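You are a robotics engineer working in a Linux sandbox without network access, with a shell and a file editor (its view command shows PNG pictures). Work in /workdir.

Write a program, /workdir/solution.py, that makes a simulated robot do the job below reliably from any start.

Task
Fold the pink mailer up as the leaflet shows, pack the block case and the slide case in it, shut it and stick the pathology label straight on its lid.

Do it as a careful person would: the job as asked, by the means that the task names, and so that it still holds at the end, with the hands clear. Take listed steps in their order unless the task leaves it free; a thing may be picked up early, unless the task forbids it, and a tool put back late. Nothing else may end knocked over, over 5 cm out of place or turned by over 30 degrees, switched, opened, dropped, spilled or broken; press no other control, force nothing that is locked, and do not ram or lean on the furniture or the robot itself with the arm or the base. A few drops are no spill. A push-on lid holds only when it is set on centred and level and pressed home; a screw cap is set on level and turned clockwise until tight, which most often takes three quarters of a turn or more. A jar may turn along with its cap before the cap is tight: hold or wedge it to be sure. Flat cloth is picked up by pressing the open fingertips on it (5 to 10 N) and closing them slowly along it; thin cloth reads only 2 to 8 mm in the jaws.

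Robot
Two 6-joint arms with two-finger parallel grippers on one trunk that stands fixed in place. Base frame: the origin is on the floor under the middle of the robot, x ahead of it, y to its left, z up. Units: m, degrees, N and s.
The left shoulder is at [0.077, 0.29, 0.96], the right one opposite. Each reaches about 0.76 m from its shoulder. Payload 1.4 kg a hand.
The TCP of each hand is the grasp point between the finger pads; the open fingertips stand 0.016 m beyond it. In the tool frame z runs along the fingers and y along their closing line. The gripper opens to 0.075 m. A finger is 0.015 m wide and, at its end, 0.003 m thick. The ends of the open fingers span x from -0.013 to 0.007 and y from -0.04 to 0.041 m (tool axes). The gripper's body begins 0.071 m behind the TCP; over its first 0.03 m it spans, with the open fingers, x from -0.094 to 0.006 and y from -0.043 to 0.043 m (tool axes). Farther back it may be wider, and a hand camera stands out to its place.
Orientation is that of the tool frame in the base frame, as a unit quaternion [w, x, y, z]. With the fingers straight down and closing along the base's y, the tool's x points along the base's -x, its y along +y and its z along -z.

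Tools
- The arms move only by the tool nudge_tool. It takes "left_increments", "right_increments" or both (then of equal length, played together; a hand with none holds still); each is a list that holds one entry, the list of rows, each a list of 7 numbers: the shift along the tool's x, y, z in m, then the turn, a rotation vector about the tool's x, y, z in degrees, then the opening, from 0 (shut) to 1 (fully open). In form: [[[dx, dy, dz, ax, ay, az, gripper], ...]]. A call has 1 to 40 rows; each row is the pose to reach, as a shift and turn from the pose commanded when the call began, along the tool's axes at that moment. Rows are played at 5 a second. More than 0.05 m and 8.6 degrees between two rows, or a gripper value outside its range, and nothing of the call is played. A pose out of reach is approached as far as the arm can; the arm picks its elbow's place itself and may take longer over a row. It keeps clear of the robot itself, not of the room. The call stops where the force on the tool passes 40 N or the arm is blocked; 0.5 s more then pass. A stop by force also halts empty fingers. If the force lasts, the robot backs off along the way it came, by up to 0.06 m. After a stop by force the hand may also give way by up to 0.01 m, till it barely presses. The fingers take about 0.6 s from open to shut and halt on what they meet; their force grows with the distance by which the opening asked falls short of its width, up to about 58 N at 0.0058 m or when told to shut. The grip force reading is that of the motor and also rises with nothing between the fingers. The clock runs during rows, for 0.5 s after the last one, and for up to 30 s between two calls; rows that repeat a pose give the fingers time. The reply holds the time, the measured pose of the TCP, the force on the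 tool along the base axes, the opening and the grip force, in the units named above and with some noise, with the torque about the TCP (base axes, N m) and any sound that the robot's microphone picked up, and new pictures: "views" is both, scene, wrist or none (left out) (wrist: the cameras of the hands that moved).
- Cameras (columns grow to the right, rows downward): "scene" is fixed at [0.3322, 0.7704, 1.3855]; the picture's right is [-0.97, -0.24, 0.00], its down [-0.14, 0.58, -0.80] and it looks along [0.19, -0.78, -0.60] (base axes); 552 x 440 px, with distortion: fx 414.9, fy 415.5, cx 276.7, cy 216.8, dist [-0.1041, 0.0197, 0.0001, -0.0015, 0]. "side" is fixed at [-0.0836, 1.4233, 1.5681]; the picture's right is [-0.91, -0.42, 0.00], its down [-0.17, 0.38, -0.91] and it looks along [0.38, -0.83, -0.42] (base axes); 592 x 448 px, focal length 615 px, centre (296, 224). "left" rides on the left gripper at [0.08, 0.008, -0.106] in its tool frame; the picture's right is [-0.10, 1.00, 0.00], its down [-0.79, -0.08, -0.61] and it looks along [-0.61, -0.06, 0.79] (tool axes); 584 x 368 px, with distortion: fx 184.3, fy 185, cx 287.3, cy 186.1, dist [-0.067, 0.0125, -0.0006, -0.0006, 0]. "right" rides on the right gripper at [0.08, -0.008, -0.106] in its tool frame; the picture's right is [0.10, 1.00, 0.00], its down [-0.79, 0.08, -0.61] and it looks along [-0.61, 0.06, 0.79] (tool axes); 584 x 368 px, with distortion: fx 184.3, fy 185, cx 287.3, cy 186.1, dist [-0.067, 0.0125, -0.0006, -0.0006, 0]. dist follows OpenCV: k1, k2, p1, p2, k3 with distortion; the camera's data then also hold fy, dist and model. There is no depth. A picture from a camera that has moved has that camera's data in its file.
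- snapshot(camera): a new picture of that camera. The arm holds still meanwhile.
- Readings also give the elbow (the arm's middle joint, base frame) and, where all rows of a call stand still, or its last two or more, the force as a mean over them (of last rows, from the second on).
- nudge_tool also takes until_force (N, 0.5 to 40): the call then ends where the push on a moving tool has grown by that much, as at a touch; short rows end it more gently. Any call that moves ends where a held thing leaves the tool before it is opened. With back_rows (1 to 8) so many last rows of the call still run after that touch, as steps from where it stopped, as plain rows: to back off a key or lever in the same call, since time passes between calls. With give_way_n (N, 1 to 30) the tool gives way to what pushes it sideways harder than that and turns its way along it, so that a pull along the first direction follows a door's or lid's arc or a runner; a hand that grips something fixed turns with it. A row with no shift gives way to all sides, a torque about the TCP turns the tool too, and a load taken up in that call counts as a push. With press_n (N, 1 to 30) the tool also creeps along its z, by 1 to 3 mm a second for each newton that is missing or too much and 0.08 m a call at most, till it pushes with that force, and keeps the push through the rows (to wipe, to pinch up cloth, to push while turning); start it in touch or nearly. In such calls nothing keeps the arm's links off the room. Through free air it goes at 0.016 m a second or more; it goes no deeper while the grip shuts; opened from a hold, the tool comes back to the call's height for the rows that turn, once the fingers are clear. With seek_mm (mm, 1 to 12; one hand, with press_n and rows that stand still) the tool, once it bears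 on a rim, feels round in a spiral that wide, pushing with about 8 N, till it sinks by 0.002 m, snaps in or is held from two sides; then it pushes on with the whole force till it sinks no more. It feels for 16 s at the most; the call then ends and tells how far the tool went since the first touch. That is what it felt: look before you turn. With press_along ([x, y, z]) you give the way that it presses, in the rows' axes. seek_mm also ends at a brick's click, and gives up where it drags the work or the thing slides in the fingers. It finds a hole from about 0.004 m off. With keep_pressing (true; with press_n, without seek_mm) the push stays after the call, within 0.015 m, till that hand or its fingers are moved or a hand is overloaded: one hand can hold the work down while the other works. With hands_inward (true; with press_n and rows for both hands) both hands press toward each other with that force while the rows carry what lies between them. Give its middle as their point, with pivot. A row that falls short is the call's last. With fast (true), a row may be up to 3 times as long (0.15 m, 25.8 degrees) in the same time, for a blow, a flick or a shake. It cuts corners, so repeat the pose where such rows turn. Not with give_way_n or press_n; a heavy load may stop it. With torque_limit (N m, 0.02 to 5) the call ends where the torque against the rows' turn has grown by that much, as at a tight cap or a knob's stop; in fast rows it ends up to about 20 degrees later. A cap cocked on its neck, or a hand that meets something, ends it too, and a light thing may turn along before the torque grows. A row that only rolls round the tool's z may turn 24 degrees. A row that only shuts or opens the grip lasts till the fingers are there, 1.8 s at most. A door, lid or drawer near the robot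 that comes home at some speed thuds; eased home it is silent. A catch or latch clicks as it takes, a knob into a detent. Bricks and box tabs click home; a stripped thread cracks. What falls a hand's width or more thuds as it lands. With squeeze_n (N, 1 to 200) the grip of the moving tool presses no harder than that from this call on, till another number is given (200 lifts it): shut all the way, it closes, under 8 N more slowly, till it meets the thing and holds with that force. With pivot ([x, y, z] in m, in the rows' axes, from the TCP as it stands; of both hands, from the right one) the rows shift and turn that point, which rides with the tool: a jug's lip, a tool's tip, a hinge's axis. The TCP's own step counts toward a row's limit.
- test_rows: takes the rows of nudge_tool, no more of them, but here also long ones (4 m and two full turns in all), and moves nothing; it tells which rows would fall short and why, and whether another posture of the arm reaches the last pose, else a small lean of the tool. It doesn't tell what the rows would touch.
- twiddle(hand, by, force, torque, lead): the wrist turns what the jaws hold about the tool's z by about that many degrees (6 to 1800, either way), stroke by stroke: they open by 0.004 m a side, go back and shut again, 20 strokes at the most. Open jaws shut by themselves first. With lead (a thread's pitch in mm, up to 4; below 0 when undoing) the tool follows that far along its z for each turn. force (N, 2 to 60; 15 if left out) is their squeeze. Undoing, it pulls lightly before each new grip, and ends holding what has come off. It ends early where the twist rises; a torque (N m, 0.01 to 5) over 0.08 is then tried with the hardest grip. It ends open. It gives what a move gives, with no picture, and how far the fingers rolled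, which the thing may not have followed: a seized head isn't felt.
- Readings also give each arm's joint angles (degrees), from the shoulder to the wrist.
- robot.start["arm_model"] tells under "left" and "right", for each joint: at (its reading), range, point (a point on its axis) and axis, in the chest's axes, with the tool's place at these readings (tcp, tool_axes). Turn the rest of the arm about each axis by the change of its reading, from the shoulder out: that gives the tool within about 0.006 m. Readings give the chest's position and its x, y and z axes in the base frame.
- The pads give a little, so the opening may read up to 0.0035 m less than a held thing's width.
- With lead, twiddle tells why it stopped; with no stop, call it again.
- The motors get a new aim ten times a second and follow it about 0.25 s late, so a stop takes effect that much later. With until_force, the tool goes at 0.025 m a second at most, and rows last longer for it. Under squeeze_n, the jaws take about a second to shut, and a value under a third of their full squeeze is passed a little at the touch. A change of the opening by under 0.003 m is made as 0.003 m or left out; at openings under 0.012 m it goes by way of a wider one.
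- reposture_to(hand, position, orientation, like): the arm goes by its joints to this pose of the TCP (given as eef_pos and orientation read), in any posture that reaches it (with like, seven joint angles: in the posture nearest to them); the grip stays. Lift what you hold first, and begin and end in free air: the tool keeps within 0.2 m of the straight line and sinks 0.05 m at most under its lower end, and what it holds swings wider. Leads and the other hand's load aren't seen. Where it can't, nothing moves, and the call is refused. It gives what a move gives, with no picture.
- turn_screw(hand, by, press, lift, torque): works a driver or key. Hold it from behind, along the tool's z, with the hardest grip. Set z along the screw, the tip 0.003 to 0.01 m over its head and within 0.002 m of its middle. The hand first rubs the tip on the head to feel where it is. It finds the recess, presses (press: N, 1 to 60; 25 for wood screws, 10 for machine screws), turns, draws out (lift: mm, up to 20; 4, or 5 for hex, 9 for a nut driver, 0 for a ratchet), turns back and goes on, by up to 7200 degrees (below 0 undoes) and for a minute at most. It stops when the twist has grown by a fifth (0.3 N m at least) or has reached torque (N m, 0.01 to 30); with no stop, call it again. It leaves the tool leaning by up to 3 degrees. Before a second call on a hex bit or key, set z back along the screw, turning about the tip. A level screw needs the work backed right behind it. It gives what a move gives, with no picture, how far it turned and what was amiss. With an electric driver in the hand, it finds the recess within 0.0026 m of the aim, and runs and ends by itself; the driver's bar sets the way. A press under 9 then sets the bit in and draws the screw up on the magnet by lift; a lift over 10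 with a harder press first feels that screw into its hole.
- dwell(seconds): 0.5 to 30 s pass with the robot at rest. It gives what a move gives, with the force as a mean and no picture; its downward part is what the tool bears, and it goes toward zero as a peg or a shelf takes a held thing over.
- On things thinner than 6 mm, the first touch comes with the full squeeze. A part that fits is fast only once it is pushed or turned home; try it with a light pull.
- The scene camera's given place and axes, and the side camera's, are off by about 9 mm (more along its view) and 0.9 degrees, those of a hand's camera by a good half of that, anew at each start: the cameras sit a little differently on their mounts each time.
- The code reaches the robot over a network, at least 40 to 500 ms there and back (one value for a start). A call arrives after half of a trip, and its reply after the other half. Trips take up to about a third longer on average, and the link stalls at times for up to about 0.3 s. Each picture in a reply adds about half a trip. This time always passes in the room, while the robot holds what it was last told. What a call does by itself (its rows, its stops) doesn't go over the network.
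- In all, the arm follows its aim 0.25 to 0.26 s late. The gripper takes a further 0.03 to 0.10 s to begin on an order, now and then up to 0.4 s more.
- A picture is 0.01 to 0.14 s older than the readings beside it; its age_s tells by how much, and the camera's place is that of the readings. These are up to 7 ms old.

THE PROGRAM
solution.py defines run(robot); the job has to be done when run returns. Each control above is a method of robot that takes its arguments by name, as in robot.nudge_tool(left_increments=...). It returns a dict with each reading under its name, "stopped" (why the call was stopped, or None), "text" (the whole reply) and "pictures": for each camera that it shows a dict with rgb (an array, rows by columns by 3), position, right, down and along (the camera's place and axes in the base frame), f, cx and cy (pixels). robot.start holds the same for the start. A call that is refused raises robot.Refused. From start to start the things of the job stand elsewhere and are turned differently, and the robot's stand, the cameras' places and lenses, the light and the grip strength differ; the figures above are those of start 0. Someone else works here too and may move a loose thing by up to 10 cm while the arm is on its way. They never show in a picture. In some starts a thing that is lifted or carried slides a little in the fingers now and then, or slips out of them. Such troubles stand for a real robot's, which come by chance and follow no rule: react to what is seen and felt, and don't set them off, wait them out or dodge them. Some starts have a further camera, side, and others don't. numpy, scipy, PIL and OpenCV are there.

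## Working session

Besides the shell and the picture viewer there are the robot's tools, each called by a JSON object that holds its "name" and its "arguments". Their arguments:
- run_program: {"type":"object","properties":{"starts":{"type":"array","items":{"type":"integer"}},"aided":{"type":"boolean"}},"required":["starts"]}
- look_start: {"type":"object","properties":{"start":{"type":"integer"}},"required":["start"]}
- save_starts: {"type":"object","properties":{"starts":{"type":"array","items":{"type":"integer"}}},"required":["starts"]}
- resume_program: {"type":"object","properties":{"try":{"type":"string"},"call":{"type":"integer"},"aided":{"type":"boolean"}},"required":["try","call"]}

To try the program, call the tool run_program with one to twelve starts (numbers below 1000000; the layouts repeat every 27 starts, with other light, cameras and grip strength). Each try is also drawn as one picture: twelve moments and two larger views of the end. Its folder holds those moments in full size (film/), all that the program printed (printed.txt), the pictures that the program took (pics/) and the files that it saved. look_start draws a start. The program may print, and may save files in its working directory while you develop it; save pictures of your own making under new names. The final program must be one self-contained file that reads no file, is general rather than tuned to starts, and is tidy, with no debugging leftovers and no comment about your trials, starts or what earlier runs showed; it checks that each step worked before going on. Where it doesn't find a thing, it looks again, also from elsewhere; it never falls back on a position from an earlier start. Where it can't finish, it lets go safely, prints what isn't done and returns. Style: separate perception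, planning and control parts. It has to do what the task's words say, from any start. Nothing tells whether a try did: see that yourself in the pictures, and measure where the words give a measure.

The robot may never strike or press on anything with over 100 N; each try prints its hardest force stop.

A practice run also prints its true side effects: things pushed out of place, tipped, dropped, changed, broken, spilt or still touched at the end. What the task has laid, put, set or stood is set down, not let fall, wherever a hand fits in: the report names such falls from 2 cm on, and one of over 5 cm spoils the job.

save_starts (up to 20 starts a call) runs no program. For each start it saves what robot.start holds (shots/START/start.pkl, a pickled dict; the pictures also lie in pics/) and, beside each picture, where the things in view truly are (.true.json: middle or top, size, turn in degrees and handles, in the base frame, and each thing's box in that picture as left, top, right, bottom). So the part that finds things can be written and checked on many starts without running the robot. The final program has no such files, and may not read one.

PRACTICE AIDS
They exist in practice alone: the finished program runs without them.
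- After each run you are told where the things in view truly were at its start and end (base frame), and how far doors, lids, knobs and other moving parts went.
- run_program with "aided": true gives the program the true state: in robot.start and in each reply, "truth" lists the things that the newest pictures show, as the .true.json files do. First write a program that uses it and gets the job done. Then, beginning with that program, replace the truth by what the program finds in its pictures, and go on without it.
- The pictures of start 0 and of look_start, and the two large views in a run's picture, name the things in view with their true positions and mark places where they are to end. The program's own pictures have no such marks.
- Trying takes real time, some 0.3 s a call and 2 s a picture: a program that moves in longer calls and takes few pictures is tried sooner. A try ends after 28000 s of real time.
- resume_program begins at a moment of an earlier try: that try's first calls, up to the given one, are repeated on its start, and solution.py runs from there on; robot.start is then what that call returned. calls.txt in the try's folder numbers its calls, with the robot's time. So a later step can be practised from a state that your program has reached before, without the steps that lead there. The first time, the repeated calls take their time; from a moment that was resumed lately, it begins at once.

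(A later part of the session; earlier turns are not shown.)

```bash
cd /workdir && awk '/^== making the back/{f=1} f' runs/080_start2/log.txt | grep -v "park" | sed 's/  */ /g' | cut -c1-150 | head -78; cat src/c_ctl.py
```

```text
== making the back and right walls | call 294 567s
 choose 11 fit_beside<hold_down<raise_back 24 [None] [ 62. 32. 20. 50. 21. 12. 11. 316. 298. 310. 296.]
 295 travel<approach R[106 6 14] e[4.4 -3.7 -7.1] F[-2 2 -1] w0.0 g41
 SEE#39 0.76 0s [413.4 213.0 -90.6] moved[0.2 -4.8 0.0]0.6 F=87 RFE=95 RBE=99 LFE=95 LBE=98
 true M(404 218 1|-91 t0) F=70 RFE=91 RBE=99 LFE=93 LBE=98 | err [4.9 9.5 -4.3]0.4 !! RFE=4 F=17
 297 hold_down<raise_back R[114 2 -8] e[12.1 -8.5 -11.2] F[2 -1 26] w0.0 g40
 choose 11 raise_back<close_right 7 [8, np.float64(55.23435426682491)] [ 67. 69. 20. 50. 11. 16. 42. 312. 292. 306. 292.]
 298 travel<raise_back L[-78 89 27] e[-1.2 -1.6 0.2] F[-0 -3 -0] w29.9
 299 raise_back<close_right L[-75 90 27] e[1.4 -1.4 0.1] F[-0 -3 0] w2.0 g55
 300 raise_back<close_right L[-77 48 46] e[0.2 -5.1 -2.2] F[-0 -6 15] w2.0 g55
 302 raise_back<close_right L[-78 72 36] e[-1.2 -4.9 -5.1] F[0 -1 1] w29.9
 choose 15 raise_back<close_right 2 [-8, 86] [ 72. 39. 20. 50. 27. 15. 17. 341. 322. 336. 322.]
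 303 raise_back<close_right L[-77 78 43] e[-0.1 6.1 2.0] F[-0 -2 0] w29.9
 304 settle<raise_back L[-75 70 42] e[1.5 -1.8 0.7] F[0 -4 -0] w29.9
 305 raise_back<close_right L[-78 71 41] e[-1.0 -1.0 0.4] F[1 1 2] w2.0 g55
 306 raise_back<close_right L[-88 21 35] e[-1.0 -5.7 -2.8] F[-1 -4 16] w2.0 g56
 307 let_go<close_right R[123 -0 37] e[-1.2 1.4 -3.7] F[-1 2 -1] w0.0 g40
 308 travel<visit R[85 -83 128] e[2.4 0.2 -3.0] F[-1 1 -1] w0.0 g40
 SEE#40 0.71 1s [415.0 212.9 -91.6] moved[0.2 -3.2 0.0]-0.4 F=85 B=88 RFE=94 RBE=102 LFE=94 LBE=76
 true M(407 218 2|-91 t0) F=70 B=89 RFE=91 RBE=99? LFE=93 LBE=77 | err [5.0 8.1 -4.3]-0.6 !! RFE=4 F=15
 choose 20 start_side<close_side<close_right 1 [] [ 64. 162. 20. 50. 177. 40. 56. 115. 103. 85. 84.]
 311 travel<catch R[206 -10 3] e[5.2 0.2 -1.1] F[2 0 7] w42.2 || M(407 218|-91 t0) B=89 LBE=77
 313 catch<start_side R[193 -10 4] e[-1.8 0.1 0.9] F[7 -2 5] w42.5 || 
 315 catch<start_side R[192 -10 13] e[-2.2 -0.4 -4.3] F[5 -0 -1] w42.5 || 
 317 follow<catch R[189 -10 31] e[-1.8 0.5 -4.6] F[4 -1 -1] w42.5 || RO=5 RT=6 RI=6
 319 follow<catch R[183 -10 47] e[-2.2 0.4 -5.4] F[4 -1 -1] w42.5 || RO=8 RT=11 RI=10
 321 follow<catch R[157 -7 83] e[-10.9 3.3 -1.9] F[4 -2 -0] w42.2 || RO=16 RT=30 RI=15
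 323 follow<catch R[128 -4 110] e[-13.3 6.3 -0.4] F[4 -3 -0] w42.2 || RO=37 RI=11
 324 rise<start_side R[200 -9 84] e[-0.4 1.1 -4.7] F[-0 -0 0] w42.2
 325 travel<visit R[173 -112 122] e[3.3 -2.3 -3.4] F[-1 2 -1] w42.2
 SEE#41 0.75 1s [415.1 213.6 -92.0] moved[-0.8 0.1 0.0]-0.4 F=76 B=88 RFE=92 RBE=103 RO=16 RT=10 RI=4 LFE=92 LBE=78
 true M(408 219 2|-92 t0) F=70 B=90 RFE=91 RBE=99? RO=37? RT=14? LFE=93 LBE=77 | err [5.1 7.3 -4.3]-0.0 F=6 RI=3
 choose 8 roll_over<close_side<close_right 1 [30] [ 85. 76. 20. 49. 70. 8. 22. 171. 151. 166. 152.]
 328 travel<roll_over R[211 1 34] e[4.0 -1.6 0.4] F[1 -1 1] w9.9 || RO=15 RT=14 RI=2
 330 roll_over<close_side R[81 -5 94] e[-1.5 -4.2 -4.3] F[4 -1 1] w61.5 || M(405 221|-94 t0) RO=91 RT=32 RI=10
 332 roll_over<close_side R[62 -3 54] e[0.8 -2.0 -3.2] F[3 -2 3] w53.0 || RFE=95 RT=73 RI=35
 334 roll_over<close_side R[69 1 44] e[3.9 2.6 9.9] F[-3 1 4] w30.9 || RFE=92 RT=67 RI=77
 336 roll_over<close_side R[78 2 42] e[-0.4 3.4 19.3] F[-3 -0 6] w11.2 g12 || RFE=90 RBE=90 RT=62 RI=112
 338 lock_side<close_side R[76 3 42] e[-1.6 1.0 17.9] F[2 -3 8] w14.6 g5 || RT=56
 341 lock_side<close_side R[79 4 36] e[1.2 1.4 14.5] F[2 -5 18] w9.9 g12 || RI=122
 343 lock_side<close_side R[79 6 29] e[1.0 2.0 13.1] F[5 -7 16] w9.5 g12 || 
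 345 lock_side<close_side R[79 8 24] e[1.1 2.4 12.1] F[2 -6 16] w9.5 g11 || 
 347 lock_side<close_side R[80 11 13] e[1.6 3.5 7.2] F[3 -6 14] w9.2 g10 || 
 349 lock_side<close_side R[73 5 19] e[-5.1 2.6 -4.9] F[-4 4 -0] w16.3 || RT=53 RI=118
 352 lock_side<close_side R[73 4 19] e[-4.8 1.5 -4.9] F[-3 1 -0] w15.6 || 
 355 lock_side<close_side R[80 6 13] e[2.2 2.7 -8.1] F[-1 -4 15] w8.8 g14 || RT=59
 357 lock_side<close_side R[80 6 12] e[2.1 1.3 -3.9] F[3 -6 20] w8.8 g14 || 
 359 lock_side<close_side R[81 6 12] e[2.4 -0.0 0.6] F[1 -5 19] w8.8 g14 || 
 361 lock_side<close_side R[81 6 10] e[2.6 -0.9 4.6] F[3 -7 22] w9.2 g15 || 
 363 lock_side<close_side R[74 3 18] e[-4.1 0.8 -6.2] F[-4 2 -1] w16.0 || RT=55
 366 lock_side<close_side R[78 -1 12] e[1.8 -2.8 -5.8] F[-1 -0 18] w8.5 g29 || RT=59
 367 let_go<close_side R[72 -18 54] e[-4.4 3.3 -1.6] F[-4 2 0] w74.5
 368 travel<visit R[169 -110 154] e[2.2 -0.7 -0.6] F[-2 1 -0] w74.5
 SEE#42 0.70 1s [414.3 213.6 -93.2] moved[0.1 -0.7 0.0]-1.2 F=71 B=89 RFE=91 RBE=103 RO=52 RT=82 RI=27 LFE=90 LBE=79
 true M(405 221 2|-94 t1) F=70 B=90 RFE=86? RBE=90 RO=82? RT=38 RI=80? LFE=93 LBE=80 | err [6.7 9.8 -4.3]0.8 !! RT=44 RBE=13
 choose 14 roll_over<close_side<close_right 3 [36] [111. 65. 20. 49. 56. 14. 44. 171. 151. 165. 151.]
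 371 travel<roll_over L[-87 23 35] e[0.2 -4.6 -3.2] F[1 -1 11] w2.0 g55 R[101 1 60] e[0.7 2.1 0.5] F[2 -1 -0] w50.7 || RFE=80 RO=52 RT=38 RI=73 LBE=80
 373 roll_over<close_side R[63 -1 54] e[1.2 0.5 -1.7] F[2 -1 2] w50.7 || RFE=92 RO=82 RT=34 RI=84
 375 roll_over<close_side R[65 -1 54] e[3.3 0.5 -1.9] F[2 -1 3] w50.7 || RFE=89
 377 roll_over<close_side R[78 1 34] e[12.1 2.4 -0.9] F[-3 1 1] w30.6 || RO=89 RT=52 RI=110
 379 roll_over<close_side R[80 3 32] e[1.2 4.8 8.9] F[-5 0 4] w10.2 g10 || RI=123
 381 lock_side<close_side R[77 5 32] e[-2.2 1.3 8.3] F[-2 -2 8] w14.6 g5 || RT=49
 384 lock_side<close_side R[80 7 19] e[0.5 3.1 -1.7] F[-1 -3 10] w11.9 g7 || RT=54
 386 lock_side<close_side R[81 8 16] e[1.5 2.2 -0.8] F[4 -6 14] w9.5 g10 || 
 388 lock_side<close_side R[81 8 14] e[1.6 1.0 2.6] F[1 -5 13] w9.5 g9 || RT=58
 390 lock_side<close_side R[81 10 8] e[1.8 1.2 2.1] F[1 -4 13] w9.2 g8 || 
 392 lock_side<close_side R[75 6 16] e[-5.0 2.6 -7.9] F[-4 2 -2] w16.3 || RT=53 RI=119
 395 lock_side<close_side R[76 6 17] e[-3.3 3.0 -7.4] F[-1 1 -2] w15.6 || 
 398 lock_side<close_side R[82 5 10] e[2.5 0.8 -11.6] F[2 -6 16] w8.8 g14 || RT=59
 400 lock_side<close_side R[82 5 9] e[2.4 -0.4 -7.2] F[2 -7 16] w8.8 g14 || 
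 402 lock_side<close_side R[82 5 9] e[2.3 -2.0 -3.2] F[3 -8 19] w8.8 g14 || 
 404 lock_side<close_side R[82 6 7] e[2.2 -3.6 1.1] F[4 -9 20] w9.2 g15 || 
 406 lock_side<close_side R[76 3 18] e[-3.6 -0.8 -6.2] F[-4 2 -1] w16.0 || RT=55
 409 lock_side<close_side R[83 5 10] e[3.5 0.9 -10.8] F[-1 -7 19] w8.8 g16 || RT=59
 411 lock_side<close_side R[83 5 10] e[3.4 -0.6 -6.6] F[2 -10 22] w8.8 g16 || 
 413 lock_side<close_side R[83 5 9] e[3.0 -2.4 -2.3] F[1 -8 23] w8.8 g17 || 
 415 lock_side<close_side R[83 6 8] e[3.0 -3.7 1.8] F[2 -8 24] w8.8 g18 || 
 417 lock_side<close_side R[81 1 8] e[-1.5 -4.2 0.5] F[0 1 14] w8.8 g18 || 
# ----------------------------------------------------------------------------------------------
# Control
# ----------------------------------------------------------------------------------------------

# A place on a path: the tool's true pose, the gap of the jaws, the force that the tips are to
# exert, and the mm per row or the number of rows in which to get there. None keeps what was.
Way = namedtuple('Way', 'tool gap force step rows', defaults=(None, None, None, 20.0, None))
NO_FORCE = np.zeros(3)


def read_tool(reply, hand):
    w, x, y, z = reply[f'{hand}_orientation']
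    return pose(Rotation.from_quat([x, y, z, w]).as_matrix(), np.multiply(reply[f'{hand}_eef_pos'], 1000))


class Arm:
    """One arm's readings, its last orders and what is known of its errors."""

    def __init__(self, hand, reply):
        self.hand = hand
        self.offsets = np.zeros(6)
        self.read(reply)
        self.restart(read_tool(reply, hand))
        self.gap, self.adrift = self.width, False

    def read(self, reply):
        self.joints = solve(self.hand, read_tool(reply, self.hand))
        self.width = reply[f'{self.hand}_grip_width'] * 1000
        self.grip = reply[f'{self.hand}_grip_force']
        self.felt = np.array(reply[f'{self.hand}_ft_force'])

    def restart(self, command):
        self.command, self.goal, self.force, self.lead = command, self.tool, NO_FORCE, np.zeros(6)

    def correct(self, offsets):
        """Take on a better estimate of how the joints stand off their readings."""
        self.offsets = offsets
        self.goal = self.tool

    @property
    def tool(self):
        return forward(self.hand, self.joints + self.offsets)

    def expand(self, ways):
        """One (tool, gap, force) for each row."""
        rows, (tool, gap, force) = [], (self.goal, self.gap, self.force)
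        for way in ways:
            end = [old if new is None else new for old, new in zip((tool, gap, force), way)]
            distance, angle = apart(tool, end[0])
            count = way.rows or max(1, int(np.ceil(max(distance / way.step, angle / 7))))
            for share in np.arange(1, count + 1) / count:
                rows.append((blend(tool, end[0], share), gap + (end[1] - gap) * share,
                             force + (end[2] - force) * share))
            tool, gap, force = end
        return rows

    def commands(self, rows):
        """The poses to order so that the soft, sticking joints follow the rows."""
        if self.force.any():
            joints, lead = solve(self.hand, self.goal) - self.offsets, self.lead
        else:
            joints = self.joints
            lead = np.clip(solve(self.hand, self.command) - joints, -JOINT_PLAY, JOINT_PLAY)
        commands = []
        for tool, gap, force in rows:
            if joint_room(self.hand, tool) < -6:
                raise Failure(f'a pose is out of the {self.hand} arm\'s reach')
            true = solve(self.hand, tool)
            lead = np.clip(lead + 10 * (true - self.offsets - joints), -JOINT_PLAY, JOINT_PLAY)
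            joints = true - self.offsets
            aim = joints + lead
            if force.any():
                aim = aim + yielding(self.hand, true, force)
            commands.append((forward(self.hand, np.clip(aim, *(JOINT_RANGE + (0.5, -0.5)).T)), gap))
        (self.goal, self.gap, self.force), self.lead = rows[-1], lead
        return commands


class Arms(dict):
    """Moves both arms along paths."""

    def __init__(self, robot):
        super().__init__({hand: Arm(hand, robot.start) for hand in HANDS})
        self.robot = robot
        self.clicks = 0

    def take(self, reply):
        for arm in self.values():
            arm.read(reply)
        return self.listen(reply)

    def listen(self, reply):
        self.clicks += 'click' in reply['text']
        return reply

    def snapshot(self, hand):
        return self.listen(self.robot.snapshot(camera=hand))['pictures'][hand]

    def move(self, hold=1, options=None, **paths):
        plans = {hand: self[hand].expand(ways) for hand, ways in paths.items()}
        count = max(map(len, plans.values())) + hold
        plans = {hand: self[hand].commands(rows + rows[-1:] * (count - len(rows)))
                 for hand, rows in plans.items()}
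        self.send([dict(zip(plans, row)) for row in zip(*plans.values())], options or {})

    def jaws(self, hand, gap, rows=2, **options):
        """Open or shut the jaws and leave the arm as it is."""
        self[hand].gap = gap
        self.send([{hand: (self[hand].command, gap)}] * rows, options)

    def send(self, rows, options):
        """Play rows to their end. A stop makes both arms go slack, so an idle one is then ordered anew."""
        idle = {hand: (arm.command, arm.gap) for hand, arm in self.items() if hand not in rows[0]}
        for _ in range(len(rows) // 30 + 8):
            rows = self.shortened(rows)
            played, stopped = self.play(rows[:40], options)
            rows = [{**idle, **row} if stopped else row for row in rows[played:]]
            if not rows:
                return
        self.give_up('it was stopped again and again')

    def shortened(self, rows):
        """The rows, split where a step would be too long."""
        parted, last = [], {hand: self[hand].command for hand in rows[0]}
        for row in rows:
            lengths = [apart(last[hand], row[hand][0]) for hand in row]
            parts = int(max(max(distance / 48, angle / 8.4) for distance, angle in lengths)) + 1
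            parted += [{hand: (blend(last[hand], tool, (part + 1) / parts), gap) for hand, (tool, gap) in row.items()}
                       for part in range(parts)]
            last = {hand: row[hand][0] for hand in row}
        return parted

    def nudge(self, rows, options):
        increments = {f'{hand}_increments': [[
            [*map(float, to_twist(inverse(self[hand].command) @ tool) / (1000, 1000, 1000, 1, 1, 1)),
             float(np.clip(gap / STROKE, 0, 1))] for tool, gap in (row[hand] for row in rows)]] for hand in rows[0]}
        reply = self.take(self.robot.nudge_tool(**increments, **options))
        for hand, arm in self.items():
            if reply['stopped']:
                arm.command, arm.adrift = read_tool(reply, hand), True
            elif hand in rows[0]:
                arm.command = rows[-1][hand][0]
        return reply

    def play(self, rows, options):
        """Make one call. Returns how many rows are done with, and whether it was stopped.

        Card that slips off a finger stops a call, and a row that falls short ends it."""
        before = {hand: (self[hand].command, None) for hand in rows[0]}
        reply = self.nudge(rows, options)
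        if reply['stopped']:
            slipped = re.search(r'row (\d+).*held thing left', reply['stopped'])
            return (int(slipped[1]) - 1, True) if slipped else self.give_up(reply['stopped'])
        misses = re.findall(r'(left|right) hand out of reach.*?row (\d+).*?short by ([\d.]+) m', reply['text'])
        if not misses:
            return len(rows), False
        last, lacks = int(misses[0][1]), {hand: 1000 * float(metres) for hand, _, metres in misses}
        for hand, (tool, _) in rows[last - 1].items():
            start = [before, *rows][last - 1][hand][0]
            self[hand].command = blend(tool, start, min(1, lacks.get(hand, 0) / (apart(tool, start)[0] + 1e-3)))
            self[hand].adrift = True
        return (last, False) if max(lacks.values()) <= 12 else self.give_up('out of reach')

    def give_up(self, reason):
        for arm in self.values():
            arm.restart(arm.command)
        raise Failure(f'a move was cut short: {reason}')

    def realign(self, hand):
        """After a row fell short, the pose that the robot holds is known only roughly. It lies midway
        between where the sticking joints come to rest from one side and from the other."""
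        arm, rests = self[hand], []
        joints = solve(hand, arm.command)
        for side in (1, -1):
            self.send([{hand: (forward(hand, joints + side * off), arm.gap)} for off in (3, 3, 2.2, 1.5, 1, 0.5, 0, 0)], {})
            rests.append(arm.joints)
        arm.command, arm.adrift = forward(hand, np.mean(rests, 0)), False

    def settle(self, *hands, within=2.5):
        """Repeat the goal until the readings agree with it."""
        for _ in range(2):
            off = [hand for hand in hands if
                   np.linalg.norm(apply(self[hand].tool, TIP) - apply(self[hand].goal, TIP)) > within]
            if not off:
                break
            self.move(**{hand: [Way()] for hand in off})

    def wait(self, seconds):
        self.take(self.robot.dwell(seconds=seconds))
```

```bash
cd /workdir && grep "^==\|SEE\|true\|CAL" runs/080_start7/log.txt | sed 's/^ *true M(\([^)]*\)).*| err/ T(\1) err/; s/\(moved[^ ]* [^ ]* [^ ]*\) .*/\1/; s/\(err [^ ]* [^ ]* [^ ]*\) .*/\1/; s/SEE#[0-9]* //; s/ [0-9]s / /; s/ 0.0\]/]/g' | cut -c1-260 | awk '/^==/{printf "\n%s: ",$0; next}{printf "%s;",$0}' | tail -9 | cut -c1-420; grep CAL runs/080_start7/log.txt | cut -c1-400; awk '/^== folding the left back ear/{f=1} /^== folding the right front/{f=0} f' runs/080_start7/log.txt | sed 's/  */ /g' | cut -c1-130
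```

```text
== bending the left back ear up | call 191 341s:  0.82 [421.5 217.5 -94.8] moved[-0.3 0.9]-0.0; T(436 200 1|-98 t0) err [-15.3 -16.8]3.2;
== folding the left back ear | call 211 365s:  0.79 [421.6 217.5 -94.8] moved[0.0 0.1]-0.0; T(436 200 1|-98 t0) err [-15.3 -16.7]3.2;
== folding the right front ear | call 230 388s:  0.68 [418.4 215.6 -95.2] moved[2.2 -3.1]-0.4; T(436 200 1|-98 t0) err [-12.9 -19.6]2.8; 0.79 [417.1 218.5 -97.4] moved[-0.7 -4.6]-2.6; T(433 203 1|-100 t0) err [-12.5 -18.4]2.6;
== sliding the blank into place | call 239 419s:  0.84 [414.3 219.2 -97.4] moved[-0.3 -2.8]0.0; T(433 203 2|-100 t0) err [-12.7 -21.2]2.6; 0.90 [415.6 213.9 -92.2] moved[-3.9 2.6]-2.2; T(434 198 2|-95 t0) err [-14.3 -19.7]2.8;
== folding the right front ear | call 249 434s:  0.82 [415.5 212.8 -92.2] moved[1.1 -0.1]-0.0; T(434 198 2|-95 t0) err [-13.2 -19.7]2.8; 0.85 [416.4 210.9 -90.4] moved[3.0 0.9]1.9; T(432 196 1|-93 t0) err [-14.1 -16.4]2.6;
== bending the right back ear up | call 259 466s:  0.86 [414.1 210.6 -90.1] moved[0.4 -2.3]0.2; T(432 196 1|-93 t0) err [-13.6 -18.7]2.9; 0.78 [415.6 212.5 -90.2] moved[-1.6 -0.8]0.2; T(432 196 1|-93 t0) err [-15.6 -17.3]2.8;
== folding the right back ear | call 283 495s:  0.75 [416.3 212.6 -90.4] moved[-0.1 0.7]-0.2; T(432 196 1|-93 t0) err [-15.8 -16.6]2.6; 0.82 [418.5 211.7 -90.5] moved[0.8 3.0]-0.3; T(432 196 1|-93 t0) err [-15.0 -14.3]2.5;
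== making the back and right walls | call 306 529s:  0.81 [413.9 212.3 -89.8] moved[-0.5 -4.7]0.7; T(432 196 1|-93 t0) err [-15.3 -18.9]3.2; 0.75 [406.6 216.3 -89.2] moved[-4.4 -12.0]1.3; T(425 200 2|-92 t0) err [-15.6 -18.9]2.8; 0.19 NONE; 0.22 NONE; 0.17 NONE; 0.39 NONE; 0.39 NONE; 0.37 NONE;
== end call 350 661s M(423 198 12|-91 t12) F=80 B=12 RFE=94 RBE=96 LFE=90 LBE=83: 
 CAL#0 6/6 [332.3 203.9 -128.8]err[4.0 -12.1 0.3]2.2 strain[0.9 0.8 0.3 0.6 0.6 0.6] [-1.2 1.0 -0.1 3.9 0.5 1.6][3.5 -0.4 2.5 -0.6 0.0 -0.1] [2.1 -0.9 0.8 -2.3 0.5 -1.6][-3.0 1.5 -3.0 -0.2 -0.4 -0.3]
 CAL#8 9/9 [401.8 216.1 -92.1]err[-13.5 -19.5 0.0]2.9 strain[1.5 2.7 1.3 1.6 2.3 1.6 1.7 1.4 1.2] [-2.8 0.1 0.6 4.7 -0.2 0.5][3.9 -3.4 4.7 -0.6 0.3 0.1] [2.9 -0.3 0.9 -3.0 0.6 -1.1][-3.4 0.1 -6.2 -0.4 -0.2 -0.2]
== folding the left back ear | call 211 365s
 choose 20 fit_beside<hold_down<hold_floor 1 [] [ 32. 151. 20. 50. 47. 31. 33. 126. 120. 105. 91.]
 213 hold_down<hold_floor R[60 18 -2] e[6.1 -1.9 -5.0] F[3 -1 23] w0.0 g45 || LBE=22
 215 travel<push_over L[-120 76 10] e[-0.3 -0.6 -3.7] F[-2 -0 -0] w0.0 g44 || LBE=27
 217 bend<push_over L[-107 76 26] e[-0.0 -4.1 -1.6] F[-3 -2 1] w0.0 g44 || LBE=53
 219 bend<push_over L[-84 79 36] e[7.4 -4.9 0.3] F[-1 0 -1] w0.0 g44 || LBE=84
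 221 bend<push_over L[-66 83 32] e[5.1 -5.7 -3.6] F[-2 2 0] w0.0 g44 || LBE=117
 223 bend<push_over L[-55 83 21] e[0.0 -5.5 -4.3] F[-1 -1 1] w0.0 g44 || LBE=144
 225 bend<push_over L[-49 83 10] e[-3.5 -5.5 -3.2] F[-1 0 1] w0.0 g44 || LBE=169
 228 push_over<set_back_ear L[-102 75 68] e[-2.4 0.2 -0.4] F[-0 0 1] w0.0 g44 || LBE=98
 229 travel<visit L[-81 23 119] e[-2.1 -3.8 -0.6] F[-1 2 -0] w0.0 g44
 SEE#25 0.79 1s [421.6 217.5 -94.8] moved[0.0 0.1 0.0]-0.0 F=81 RFE=-11 LFE=91 LBE=98
 true M(436 200 1|-98 t0) F=84 RFE=-12 LFE=92 LBE=98 | err [-15.3 -16.7 0.0]3.2 F=-3
```

View /workdir/runs/080_start7/film.png

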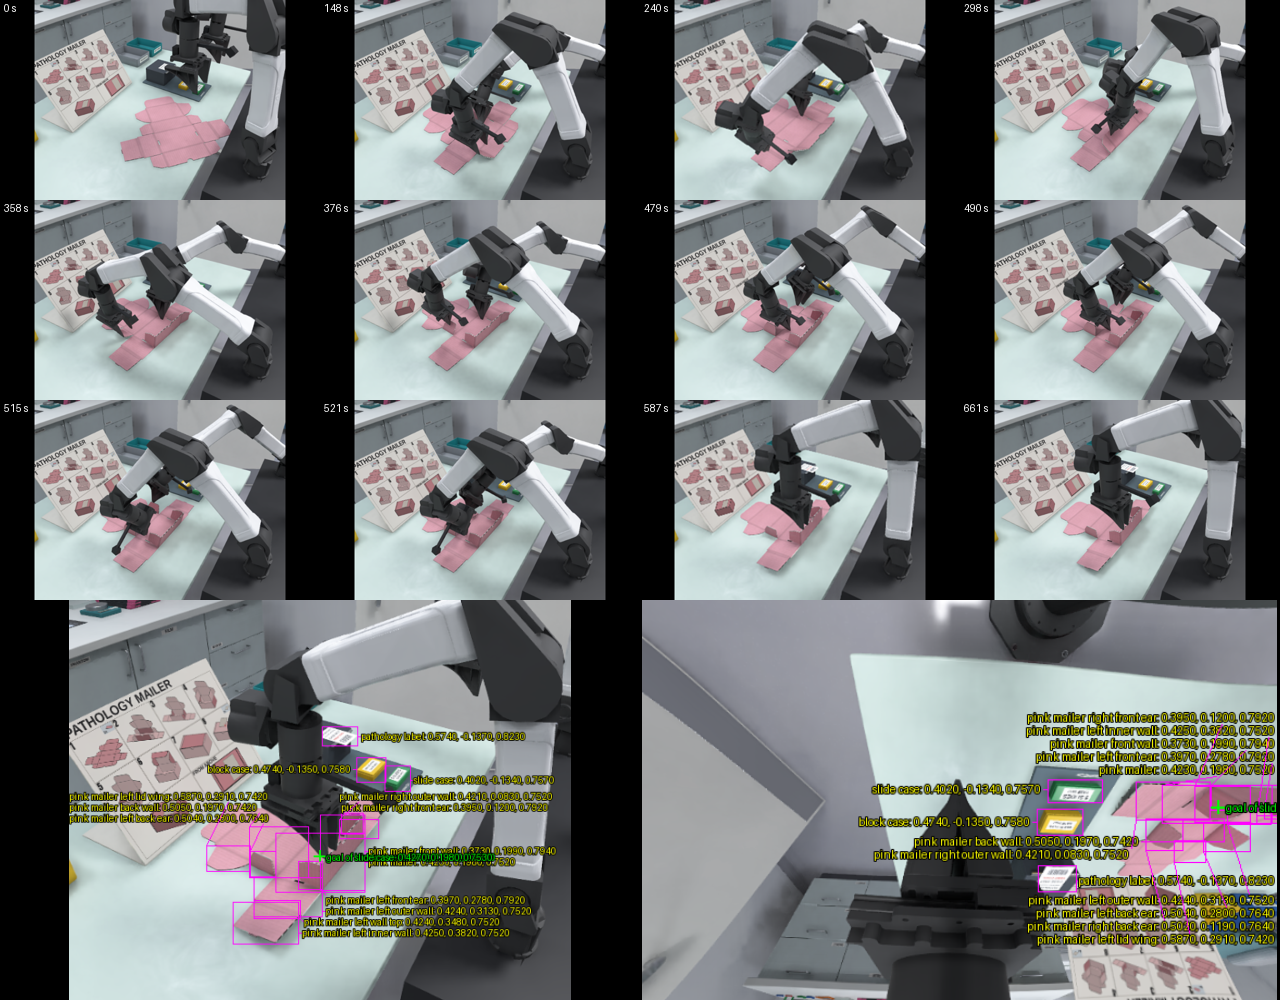

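```bash
cd /workdir && for r in runs/080_* runs/077_*; do echo "$(basename $r | cut -c2-3,10-): $(awk '/^== folding the front wall/{f=1} /^== making the left/{f=0} f&&/^==/{printf "|%s%s%s ",substr($2,1,2),substr($4,1,1),substr($5,1,1)} f&&/SEE/{match($0,/ F=[0-9-]*/); s=substr($0,RSTART+3,RLENGTH-3)} f&&/true/{match($0,/ F=[0-9-]*/); t=substr($0,RSTART+3,RLENGTH-3); if(t!=o||(s-t>4||t-s>4)&&s!=os) printf "%s%s ",t,((s-t>4||t-s>4)?"(" s ")":""); o=t; os=s}' $r/log.txt | sed 's/|[a-z]* |/|/g; s/|[a-z]* |/|/g' | cut -c1-150)"; done; awk '/^== folding the right front ear/{f=1} /^== bending the right back/{f=0} f' runs/080_start2/log.txt | sed 's/  */ /g' | cut -c1-150; awk '/^== laying/{n++} n==1' runs/080_start6/log.txt | sed 's/  */ /g' | cut -c1-250
```

```text
800: |fofw 49 86 |folf 85 |folb 85(80) |forf 82 |maba 82(87) 88 
801: |fofw 51 87 |folf 85 |forf 84 |berb 79 |maba |maba 84 |en47 
8010: |fofw 48 86 |forf 85 |forb |maba 85(90) 88(93) 
8016: |fofw 51 87 |folf 85 |berb |forb |maba 85(90) 85(91) 88(94) 
8019: |fofw 50 86 |folf 85 |forf 82 |maba 82(87) 88(93) 
802: |fofw 53 87 |folf 84 |slbi |forf 70(82) |berb 70(87) |maba 70(85) 70(76) 71 74 76 78 80 81 |maba 87 80 80(85) 81(87) 83 82 84 81 |en91 
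8026: |fofw 52 87 |folf 86 |forf 85 |maba 88(96) 
803: |fofw 48 87 |folf 85 |forf 82 |berb 81 |maba 81(86) 82(88) 90 
804: |fofw 49 86 |folb 85(80) |berb 79 |maba 79(84) 88 
805: |fofw 49 86 |folb 86(79) |maba 88(93) 
806: |fofw 48 86 |folb 86(79) |maba 86(91) 89(96) 
807: |fofw 87 |folf 84 |forf 70(76) |forf 78 |maba 80 |en36 
7713: |fofw 50 86 |folb |forf 85 |maba 85(90) 88(94) 
7714: |fofw 52 87 |folf 86 |folb 86(81) |forf 85 |maba 85(90) 88(94) 
7715: |fofw 49 86 |folb 86(80) |forb |maba 86(91) 86(93) 88(93) 
7716: |fofw 50 87 |folf 85 |berb 82 |berb |en25 
7718: |fofw 51 87 |folf 85 |forf 82 |maba 82(87) 88(94) 
7719: |fofw 50 86 |folf 85 |folb 85(80) |forf 82 |forb |maba 88 
7721: |fofw 48 86 |folb 86(81) |berb 80 |maba 80(85) 86(91) 
7722: |fofw 48 86 |folf 85 |forf 86 |berb 80 |maba 87(92) 
7724: |fofw 48 86 |folb 86(81) |slbi |maba 88(94) 
7726: |fofw 48 86 |folf 85 |forf 86 |berb 85 |berb |maba 85(90) 87(94) 
773: |fofw 48 86 |folf 85 |forf 82 |slbi |en24 
779: |fofw 49 88 |folf 85 |forf 80 |maba 88 89 89(94) 
== folding the right front ear | call 239 462s
 choose 11 fit_beside<hold_down<hold_floor 362 [(20, np.float64(45.0))] [145. 176. 20. 22. 51. 11. 32. 270. 249. 265. 251.]
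 240 travel<approach L[-23 22 21] e[2.0 -2.1 0.0] F[0 -2 1] w0.0 g36
 SEE#33 0.86 0s [414.0 212.2 -91.3] moved[0.9 -0.5 0.0]-0.1 F=85 RFE=-12 LFE=92 LBE=98
 true M(404 218 2|-91 t0) F=84 RFE=-13 LFE=93 LBE=98 | err [5.7 10.1 -4.3]-0.3 
 243 hold_down<hold_floor L[-28 22 3] e[-2.7 -2.0 -0.0] F[-1 0 19] w0.0 g35
 244 travel<set_front_ear R[116 -39 39] e[9.6 -6.1 -2.7] F[4 -3 -1] w0.0 g43
 245 set_front_ear R[54 -45 37] e[8.8 1.8 -2.3] F[3 -0 0] w0.0 g42
 247 rise<set_front_ear R[81 -19 72] e[1.9 2.8 -6.6] F[-0 -0 -1] w22.1
 248 travel<visit R[83 -22 115] e[2.9 0.7 -6.9] F[-3 2 0] w22.1
 SEE#34 0.67 1s [416.6 212.8 -91.5] moved[0.2 2.0 0.0]-0.3 F=82 RFE=94 LFE=93 LBE=98
 true M(404 218 1|-91 t0) F=70 RFE=91 LFE=93 LBE=98 | err [5.0 12.6 -4.3]-0.5 !! RFE=3 F=12
== folding the right front ear | call 951 1661s
 choose 1 fit_beside<hold_down<hold_floor 216 [(10, np.float64(77.71051867230611))] [147. 96. 20. 36. 27. 1. 1. 312. 292. 306. 292.]
 952 travel<approach L[-26 25 22] e[-1.5 1.3 1.4] F[1 -2 0] w0.0 g42
 SEE#68 0.61 0s [408.8 208.5 -85.6] moved[-1.4 0.6 0.0]0.9 F=82 B=44 RFE=84 RBE=91 RO=57 RT=98 RI=30 LFE=87 LBE=74
 true M(400 212 1|-85 t0) F=81 B=46 RFE=85 RBE=90 RO=52? RT=35? RI=76 LFE=89 LBE=79 | err [4.3 8.4 -4.3]-0.6 !! LBE=-4 RI=-46
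 955 hold_down<hold_floor L[-34 50 3] e[-8.8 25.5 0.4] F[-3 1 18] w0.0 g42
 956 travel<set_front_ear R[93 -34 66] e[5.8 -9.0 22.2] F[2 -3 10] w0.0 g43
 957 set_front_ear R[48 -39 62] e[-1.4 7.5 21.0] F[0 1 3] w0.0 g42
 959 rise<set_front_ear R[79 -20 74] e[0.3 4.6 -4.5] F[4 -3 0] w22.1
 960 travel<visit R[101 -51 188] e[1.3 0.2 -2.3] F[-2 2 1] w22.1
 SEE#69 0.44 2s NONE
 962 travel<visit R[117 -79 169] e[2.4 2.1 -2.9] F[-2 1 1] w22.1
 SEE#70 0.32 2s NONE
 964 travel<visit R[151 -51 154] e[3.4 3.0 -3.8] F[-1 0 1] w22.1
 SEE#71 0.41 2s NONE
 FAILURE the mailer is not to be seen look<set_front_ear
 966 let_go<withdraw L[-52 13 38] e[2.4 0.5 2.3] F[1 1 -1] w20.1
 967 travel<park L[-137 -92 181] e[1.6 -0.5 2.6] F[1 -1 -1] w20.1
 968 travel<park R[539 -132 180] e[-0.5 0.7 2.1] F[-0 -1 -1] w22.1
 969 travel<park L[-139 -91 178] e[-0.3 0.4 -0.4] F[0 -1 0] w20.1
 970 travel<visit L[-27 -42 192] e[-0.5 1.3 2.1] F[-1 2 0] w20.1
 SEE#72 0.09 4s NONE
 973 travel<visit L[-46 -70 174] e[-1.7 0.6 2.6] F[0 2 1] w20.1
 SEE#73 0.14 4s NONE
 976 travel<visit L[-2 -17 201] e[0.5 -0.0 -0.9] F[-1 -2 -0] w20.1
 SEE#74 0.09 4s NONE
 979 travel<visit R[98 -53 187] e[-1.8 -1.9 -3.1] F[1 -2 -1] w22.1
 SEE#75 0.16 4s NONE
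 982 travel<visit R[117 -80 167] e[2.7 0.5 -4.2] F[-2 3 -0] w22.1
 SEE#76 0.13 4s NONE
 985 travel<visit R[149 -51 155] e[2.2 2.7 -3.1] F[-0 0 1] w22.1
 SEE#77 0.15 4s NONE
 FAILURE the mailer is not to be seen look
 988 travel<park L[-139 -90 179] e[-0.4 1.0 1.1] F[0 1 0] w20.1
 989 travel<park R[542 -133 178] e[1.9 0.6 -0.3] F[-0 -0 -2] w22.1
 990 travel<park L[-138 -92 178] e[0.4 -0.5 0.2] F[1 -1 -1] w20.1
== end call 990 1780s M(383 205 25|-75 t27) F=87 B=28 RFE=87 RBE=90? RO=49 RT=34? RI=75 LFE=89 LBE=79
== laying the label on the lid | call 575 970s
 >> 576 right hand out of reach, approached as far as the arm can: row 11 (row 11: the arm would meet the other arm; short by 0.018 m and 1.0 degrees)
 FAILURE a move was cut short: out of reach give_up<play<send
 577 travel<park L[-278 -116 173] e[-0.9 0.0 -1.6] F[0 -1 -1] w69.2
 578 travel<park R[403 -126 176] e[0.3 1.1 1.8] F[1 1 0] w0.0 g49
 581 travel<park L[-276 -116 176] e[0.6 0.5 1.6] F[-0 2 0] w69.2
 582 travel<visit L[-82 -112 118] e[-0.2 -0.8 2.1] F[-0 2 1] w69.2
 SEE#64 0.58 0s [426.2 63.1 -88.9] moved[1.8 -3.0 0.0]0.2 F=91 B=90 Lid=93 Tk=82 RFE=90 RBE=90 RO=90 RT=86 RI=94 RW=98 LFE=90 LBE=90 LO=91 LT=86 LI=93 LW=93
 true M(430 52 1|-91 t0) F=89 B=91 Lid=92 Tk=88 RFE=90 RBE=90? RO=90? RT=82? RI=97? RW=97? LFE=90 LBE=90 LO=90 LT=82 LI=97 LW=95 | err [-11.0 -4.0 -0.6]2.1 Tk=-6 LT=4 LI=-4
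```

```bash
cd /workdir && sed -n 1,140p src/e_plan.py | grep -v '^$' | sed -n '4,200p' | head -75; sed -n 215,365p src/e_plan.py
```

```text
UPRIGHT = np.array([[0, -1, 0], [-1, 0, 0], [0, 0, -1.0]])
PARK = {hand: pose(DOWN, (310, -340 * SIDES[hand], 930)) for hand in HANDS}
FLAT_HELD = ('floor', 'left outer', 'right outer')
SHANK = np.tile(FINGER_CLOUD[:, 2] < 2, 2)
LIFT_LEANS = ((0, 12), (0, 22), (12, 22), (20, 26))
LIFT_GAP = 42.0
CREASE_MOMENT = 1.45
NO_LOAD = np.zeros((0, 3))
SQUARE = -90
CASE_GRIP = np.array([9, 0, 13.5])
BLANK_PLACE, BOX_PLACE = (413, 45), (410, 20)
PRESS_SPOTS = [('lid', 0, 165), ('tuck', 0, 242), ('back', 0, 83), ('front', 0, -80), ('floor', 0, 0)] + [
    (f'{side} {name}', sign * x, y) for side, sign in SIDES.items()
    for name, x, y in (('inner', 184, 0), ('outer', 115, 0), ('front ear', 102, -80), ('back ear', 102, 80), ('wing', 95, 170))]
# A moment of some work: the hand's place, the mailer's shape and the panels that are touched.
Scene = namedtuple('Scene', 'way mailer touched')
def aim(back=0.0, right=0.0, spin=0.0):
    """A tool rotation in the mailer's frame: fingers down and closing along x, then spun about
    the vertical, then pointed toward the lid and toward the right by so many degrees."""
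    return turn(Y, -right) @ turn(X, back) @ turn(Z, spin) @ UPRIGHT
def facing(hand, back, inward, spin):
    """The same in the base frame, mirrored for the left hand."""
    return turn(Z, SQUARE) @ aim(back, -SIDES[hand] * inward, SIDES[hand] * spin)
def reaching(rotation, point, with_point=TIP):
    """The tool's pose that brings a point of the tool to a point in space."""
    return pose(rotation, point - rotation @ with_point)
def backed_off(tool, distance):
    return shifted(tool, -distance * tool[:3, 2])
def viewpoint(rotation, target, distance):
    """The tool's pose from which its camera has a point, so far off, well clear of the fingers."""
    return reaching(rotation, target, np.array([80 - distance * sin(14), 0, distance * cos(14) - 106]))
def finger_point(rotation, facing, gap, depth=0.0):
    """The point of the tool, so far up the fingers, that meets a flap first when moved a given way.
    With open jaws it lies on the trailing finger's pad, with shut jaws on the leading side."""
    z = TIP[2] - depth
    back, thickness = np.interp(z, FINGER_Z, FINGER_BACK), np.interp(z, FINGER_Z, FINGER_THICKNESS)
    along, across = facing @ rotation[:, :2]
    y = -np.sign(across) * gap / 2 if gap else np.clip(20 * across, -thickness, thickness)
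    return np.array([np.clip(TIP[0] + 40 * along, back, 7), y, z])
def block_cloud(size):
    """Points all over a block that stands on the origin."""
    steps = [np.linspace(-half, half, int(half / 4) + 2) for half in np.divide(size, 2)]
    return np.array(list(product(*steps))) + (0, 0, size[2] / 2)
def base_of(name, place):
    """The upright frame under the middle of a case, however it lies."""
    points = apply(place, block_cloud(SIZES[name]))
    return flat_pose(*points.mean(0)[:2], yaw_of(place), points[:, 2].min())
def crease_moment(name):
    """The moment in N mm that it takes to fold a crease."""
    _, _, (x, y, _), outline = PANELS[name]
    return CREASE_MOMENT * np.ptp(outline @ (y, -x))
def rest_angle(angle):
    """Where a crease comes to rest after a short fold to an angle."""
    return 0.55 * (angle - 11)
def footprint(mailer):
    """Points along the edges of the card that lies low, in the mailer's frame."""
    points = np.vstack([apply(frame, np.pad(sheet.points[::4], ((0, 0), (0, 1))))
                        for frame, sheet, _ in mailer_faces(Mailer(pose(), mailer.angles))])
    return points[points[:, 2] < 60]
def placed(points, places):
    """Where points lie on the table for each (x, y, yaw)."""
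    places = np.asarray(places, float)[..., None]
    spots = (points[:, 0] + 1j * points[:, 1]) * np.exp(1j * np.radians(places[..., 2, :]))
    return np.stack([spots.real + places[..., 0, :], spots.imag + places[..., 1, :]], -1)
def place_of(mailer):
    return np.r_[mailer.place[:2, 3], yaw_of(mailer.place)]
def working_room(table, mailer, places):
    """For each place, the room that is left for the mailer and for the fingers that lift its flaps."""
    landings = [(0, -130 if mailer.angles['front'] < 25 else -60, 0)]
    landings += [(228 * sign, -15, 0) for side, sign in SIDES.items() if mailer.angles[f'{side} outer'] < 45]
    landings += [(140 * sign, 76, 0) for side, sign in SIDES.items() if mailer.angles[f'{side} back ear'] < 10]
    clear = table.clearance(placed(np.vstack([footprint(mailer), landings]), places)).min(-1) - 5
    return np.minimum(clear, table.inside(placed(np.array(landings), places)).min(-1))
def working_place(table, mailer):
    """The place nearest to the arms' middle that has room to work, or else the roomiest."""
    def room_beside(self, other):
        if min(self.joint_room, other.joint_room) < -6:
            return -50.0
        room = arms_apart({self.hand: self.command, other.hand: other.command})
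        room = max(room - 36, (room - 5) / 5)
        if apart(self.tool, other.tool)[0] > 450:
            return room
        for first, second in ((self, other), (other, self)):
            tree = cKDTree(first.cloud)
            room = min(room, (tree.query(second.centres)[0] - RADII[:13]).min())
        return min(room, tree.query(self.cloud, distance_upper_bound=60)[0].min() - 8, 50)


class Planner:
    """Judges poses and finds ways through free air."""

    def __init__(self, arms):
        self.arms = arms
        self.obstacles = {}
        self.caution = 0

    def avoid(self, name, place):
        """Keep the hands off a case, or off the label and the feeder under it."""
        if name == 'label':
            self.obstacles['label'] = place @ pose(position=-15 * Z), np.divide(SIZES[name], 2) + (6, 6, 20)
            self.obstacles['feeder'] = place @ pose(position=(0, 40, -37)), np.array([50, 55, 37])
        else:
            self.obstacles[name] = place @ pose(position=SIZES[name][2] / 2 * Z), np.divide(SIZES[name], 2)

    def stance(self, hand):
        arm = self.arms[hand]
        return Stance(arm, arm.goal, arm.gap, arm.force)

    def rooms(self, stance, mailer, other, touching):
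        if stance.joint_room < -6:
            return [stance.joint_room - 20]
        cloud, fingers = stance.cloud, 2 * len(FINGER_CLOUD)
        rooms = [3 * stance.joint_room, off_trunk(stance.hand, stance.command),
                 mailer.distance(stance.centres[-7:]) - 20, stance.room_beside(other or self.stance(OTHER[stance.hand]))]
        if touching is None:
            rooms += [cloud[:, 2].min() - mailer.place[2, 3], mailer.distance(cloud)]
        else:
            rooms += [cloud[fingers:, 2].min() - mailer.place[2, 3], mailer.distance(cloud[fingers:]),
                      2 * mailer.distance(cloud[:fingers][SHANK], touching) + 3]
        return rooms + [(abs(apply(inverse(place), cloud)) - half_size).max(1).min()
                        for place, half_size in self.obstacles.values()]

    def room(self, stance, mailer, other=None, touching=None):
        """The least room around a hand, in mm. The fingers may touch the panels named."""
        return min(self.rooms(stance, mailer, other, touching))

    def trial(self, hand, scenes):
        """The room in each scene of some work, with the other hand where it is."""
        for way, mailer, touched in scenes:
            yield self.room(Stance(self.arms[hand], *way[:3]), mailer, None, touched)

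    def choose(self, options, trial, enough=14):
        """The first option with room enough in all that trial yields for it, else the roomiest."""
        most, best = -np.inf, None
        for option in options:
            least = np.inf
            for room in trial(*option):
                least = min(least, room)
                if least <= most:
                    break
            else:
                most, best = least, option
            if most >= enough + self.caution:
                break
        if most < 0:
            raise NoRoom('there is no room for the hands')
        return best

    def stroke(self, table, mailer, stop):
        """How far toward a stop both hands can drag the blank, and their poses row by row."""
        start, z = place_of(mailer), mailer.place[2, 3]
        spots = [np.array([x, y, CARD]) for name, x, y in PRESS_SPOTS if mailer.point(name, x, y)[2] < z + CARD]

        def moment(share, lean, *pair):
            place = flat_pose(*(start + share * (stop - start)), z)
            return place, {hand: reaching(facing(hand, 20, lean, 0), apply(place, spot))
                           for hand, spot in zip(HANDS, pair)}

        def worth(share, lean, *pair):
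            tips = placed(np.array(pair), np.linspace(start, start + share * (stop - start), 5))
            if table.inside(tips).min() < 18 or (tips[:, 0, 1] - tips[:, 1, 1]).min() < 90:
                return 0
            stretch = np.linalg.norm(tips - [shoulder(hand)[:2] for hand in HANDS], axis=2).max()
            return 400 + 200 * share + min(np.linalg.norm(pair[0] - pair[1]), 300) - 0.5 * stretch - lean

        def trial(share, *option):
            for part in (0, share, share / 2):
                place, tools = moment(part, *option)
                left, right = (Stance(self.arms[hand], shifted(tool, 5 * Z)) for hand, tool in tools.items())
                yield min(self.room(one, Mailer(place, mailer.angles), other, PANELS) for one, other in ((left, right), (right, left)))

        most = min(1, 65 / (abs(stop[2] - start[2]) + 1))
        options = [(share * most, lean, *pair) for share, lean, pair in product((1, 0.7, 0.4), (20, 38), permutations(spots, 2))]
        options = sorted((option for option in options if worth(*option)), key=lambda option: -worth(*option))
        share, *option = self.choose(options[:150], trial, enough=10)
        count = int(share * np.linalg.norm((stop - start) * (1, 1, 3)) / 9) + 3
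        return moment(share, *option)[0], [moment(part, *option)[1] for part in np.linspace(0, share, count)]

    def joint_line(self, hand, start, end):
        first, last = solve(hand, start), solve(hand, end)
        count = int(max(apart(start, end)[0] / 35, abs(last - first).max() / 6.5)) + 1
        return [forward(hand, first + (last - first) * (step + 1) / count) for step in range(count)]

    def route(self, hand, goal, gap, mailer, load=NO_LOAD):
        """Ways from where the hand is to a goal, around whatever stands between."""
        arm = self.arms[hand]
        if joint_room(hand, goal) < -6:
            raise Failure(f'a place is out of the {hand} arm\'s reach')
        wide = max(gap, arm.gap, arm.width)

        def raised(tool, rise):
            for back in (0, 30, 60, 100):
                above = shifted(tool, rise * Z + back * unit((shoulder(hand) - tool[:3, 3]) * (1, 1, 0)))
                if joint_room(hand, above) > 0:
                    return [above]
            return []

        detours = [[]] + [raised(arm.goal, first) + middle + raised(goal, second)
                          for middle in ([], [PARK[hand]])
                          for first, second in ((40, 40), (0, 90), (90, 0), (90, 90), (160, 160))]
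        detours += [[backed_off(arm.goal, 60), *detour] for detour in detours[:5]
                    if joint_room(hand, backed_off(arm.goal, 60)) > 0]
        other = self.stance(OTHER[hand])

        def room_at(tool):
            return self.room(Stance(self.arms[hand], tool, wide, load=load), mailer, other)

        enough = min(14, room_at(arm.goal) - 1, room_at(goal) - 1)
        best = (-np.inf, None)
        for detour in detours:
            stops = [arm.goal, *detour, goal]
            tools = [tool for a, b in zip(stops, stops[1:]) for tool in self.joint_line(hand, a, b)]
            room = min(map(room_at, tools))
            if room > best[0]:
                best = (room, tools)
            if room >= enough:
                break
        if best[0] < min(enough, 2):
            raise Failure(f'no free way for the {hand} hand')
        return [Way(tool, gap, NO_FORCE, rows=1) for tool in best[1]]
```

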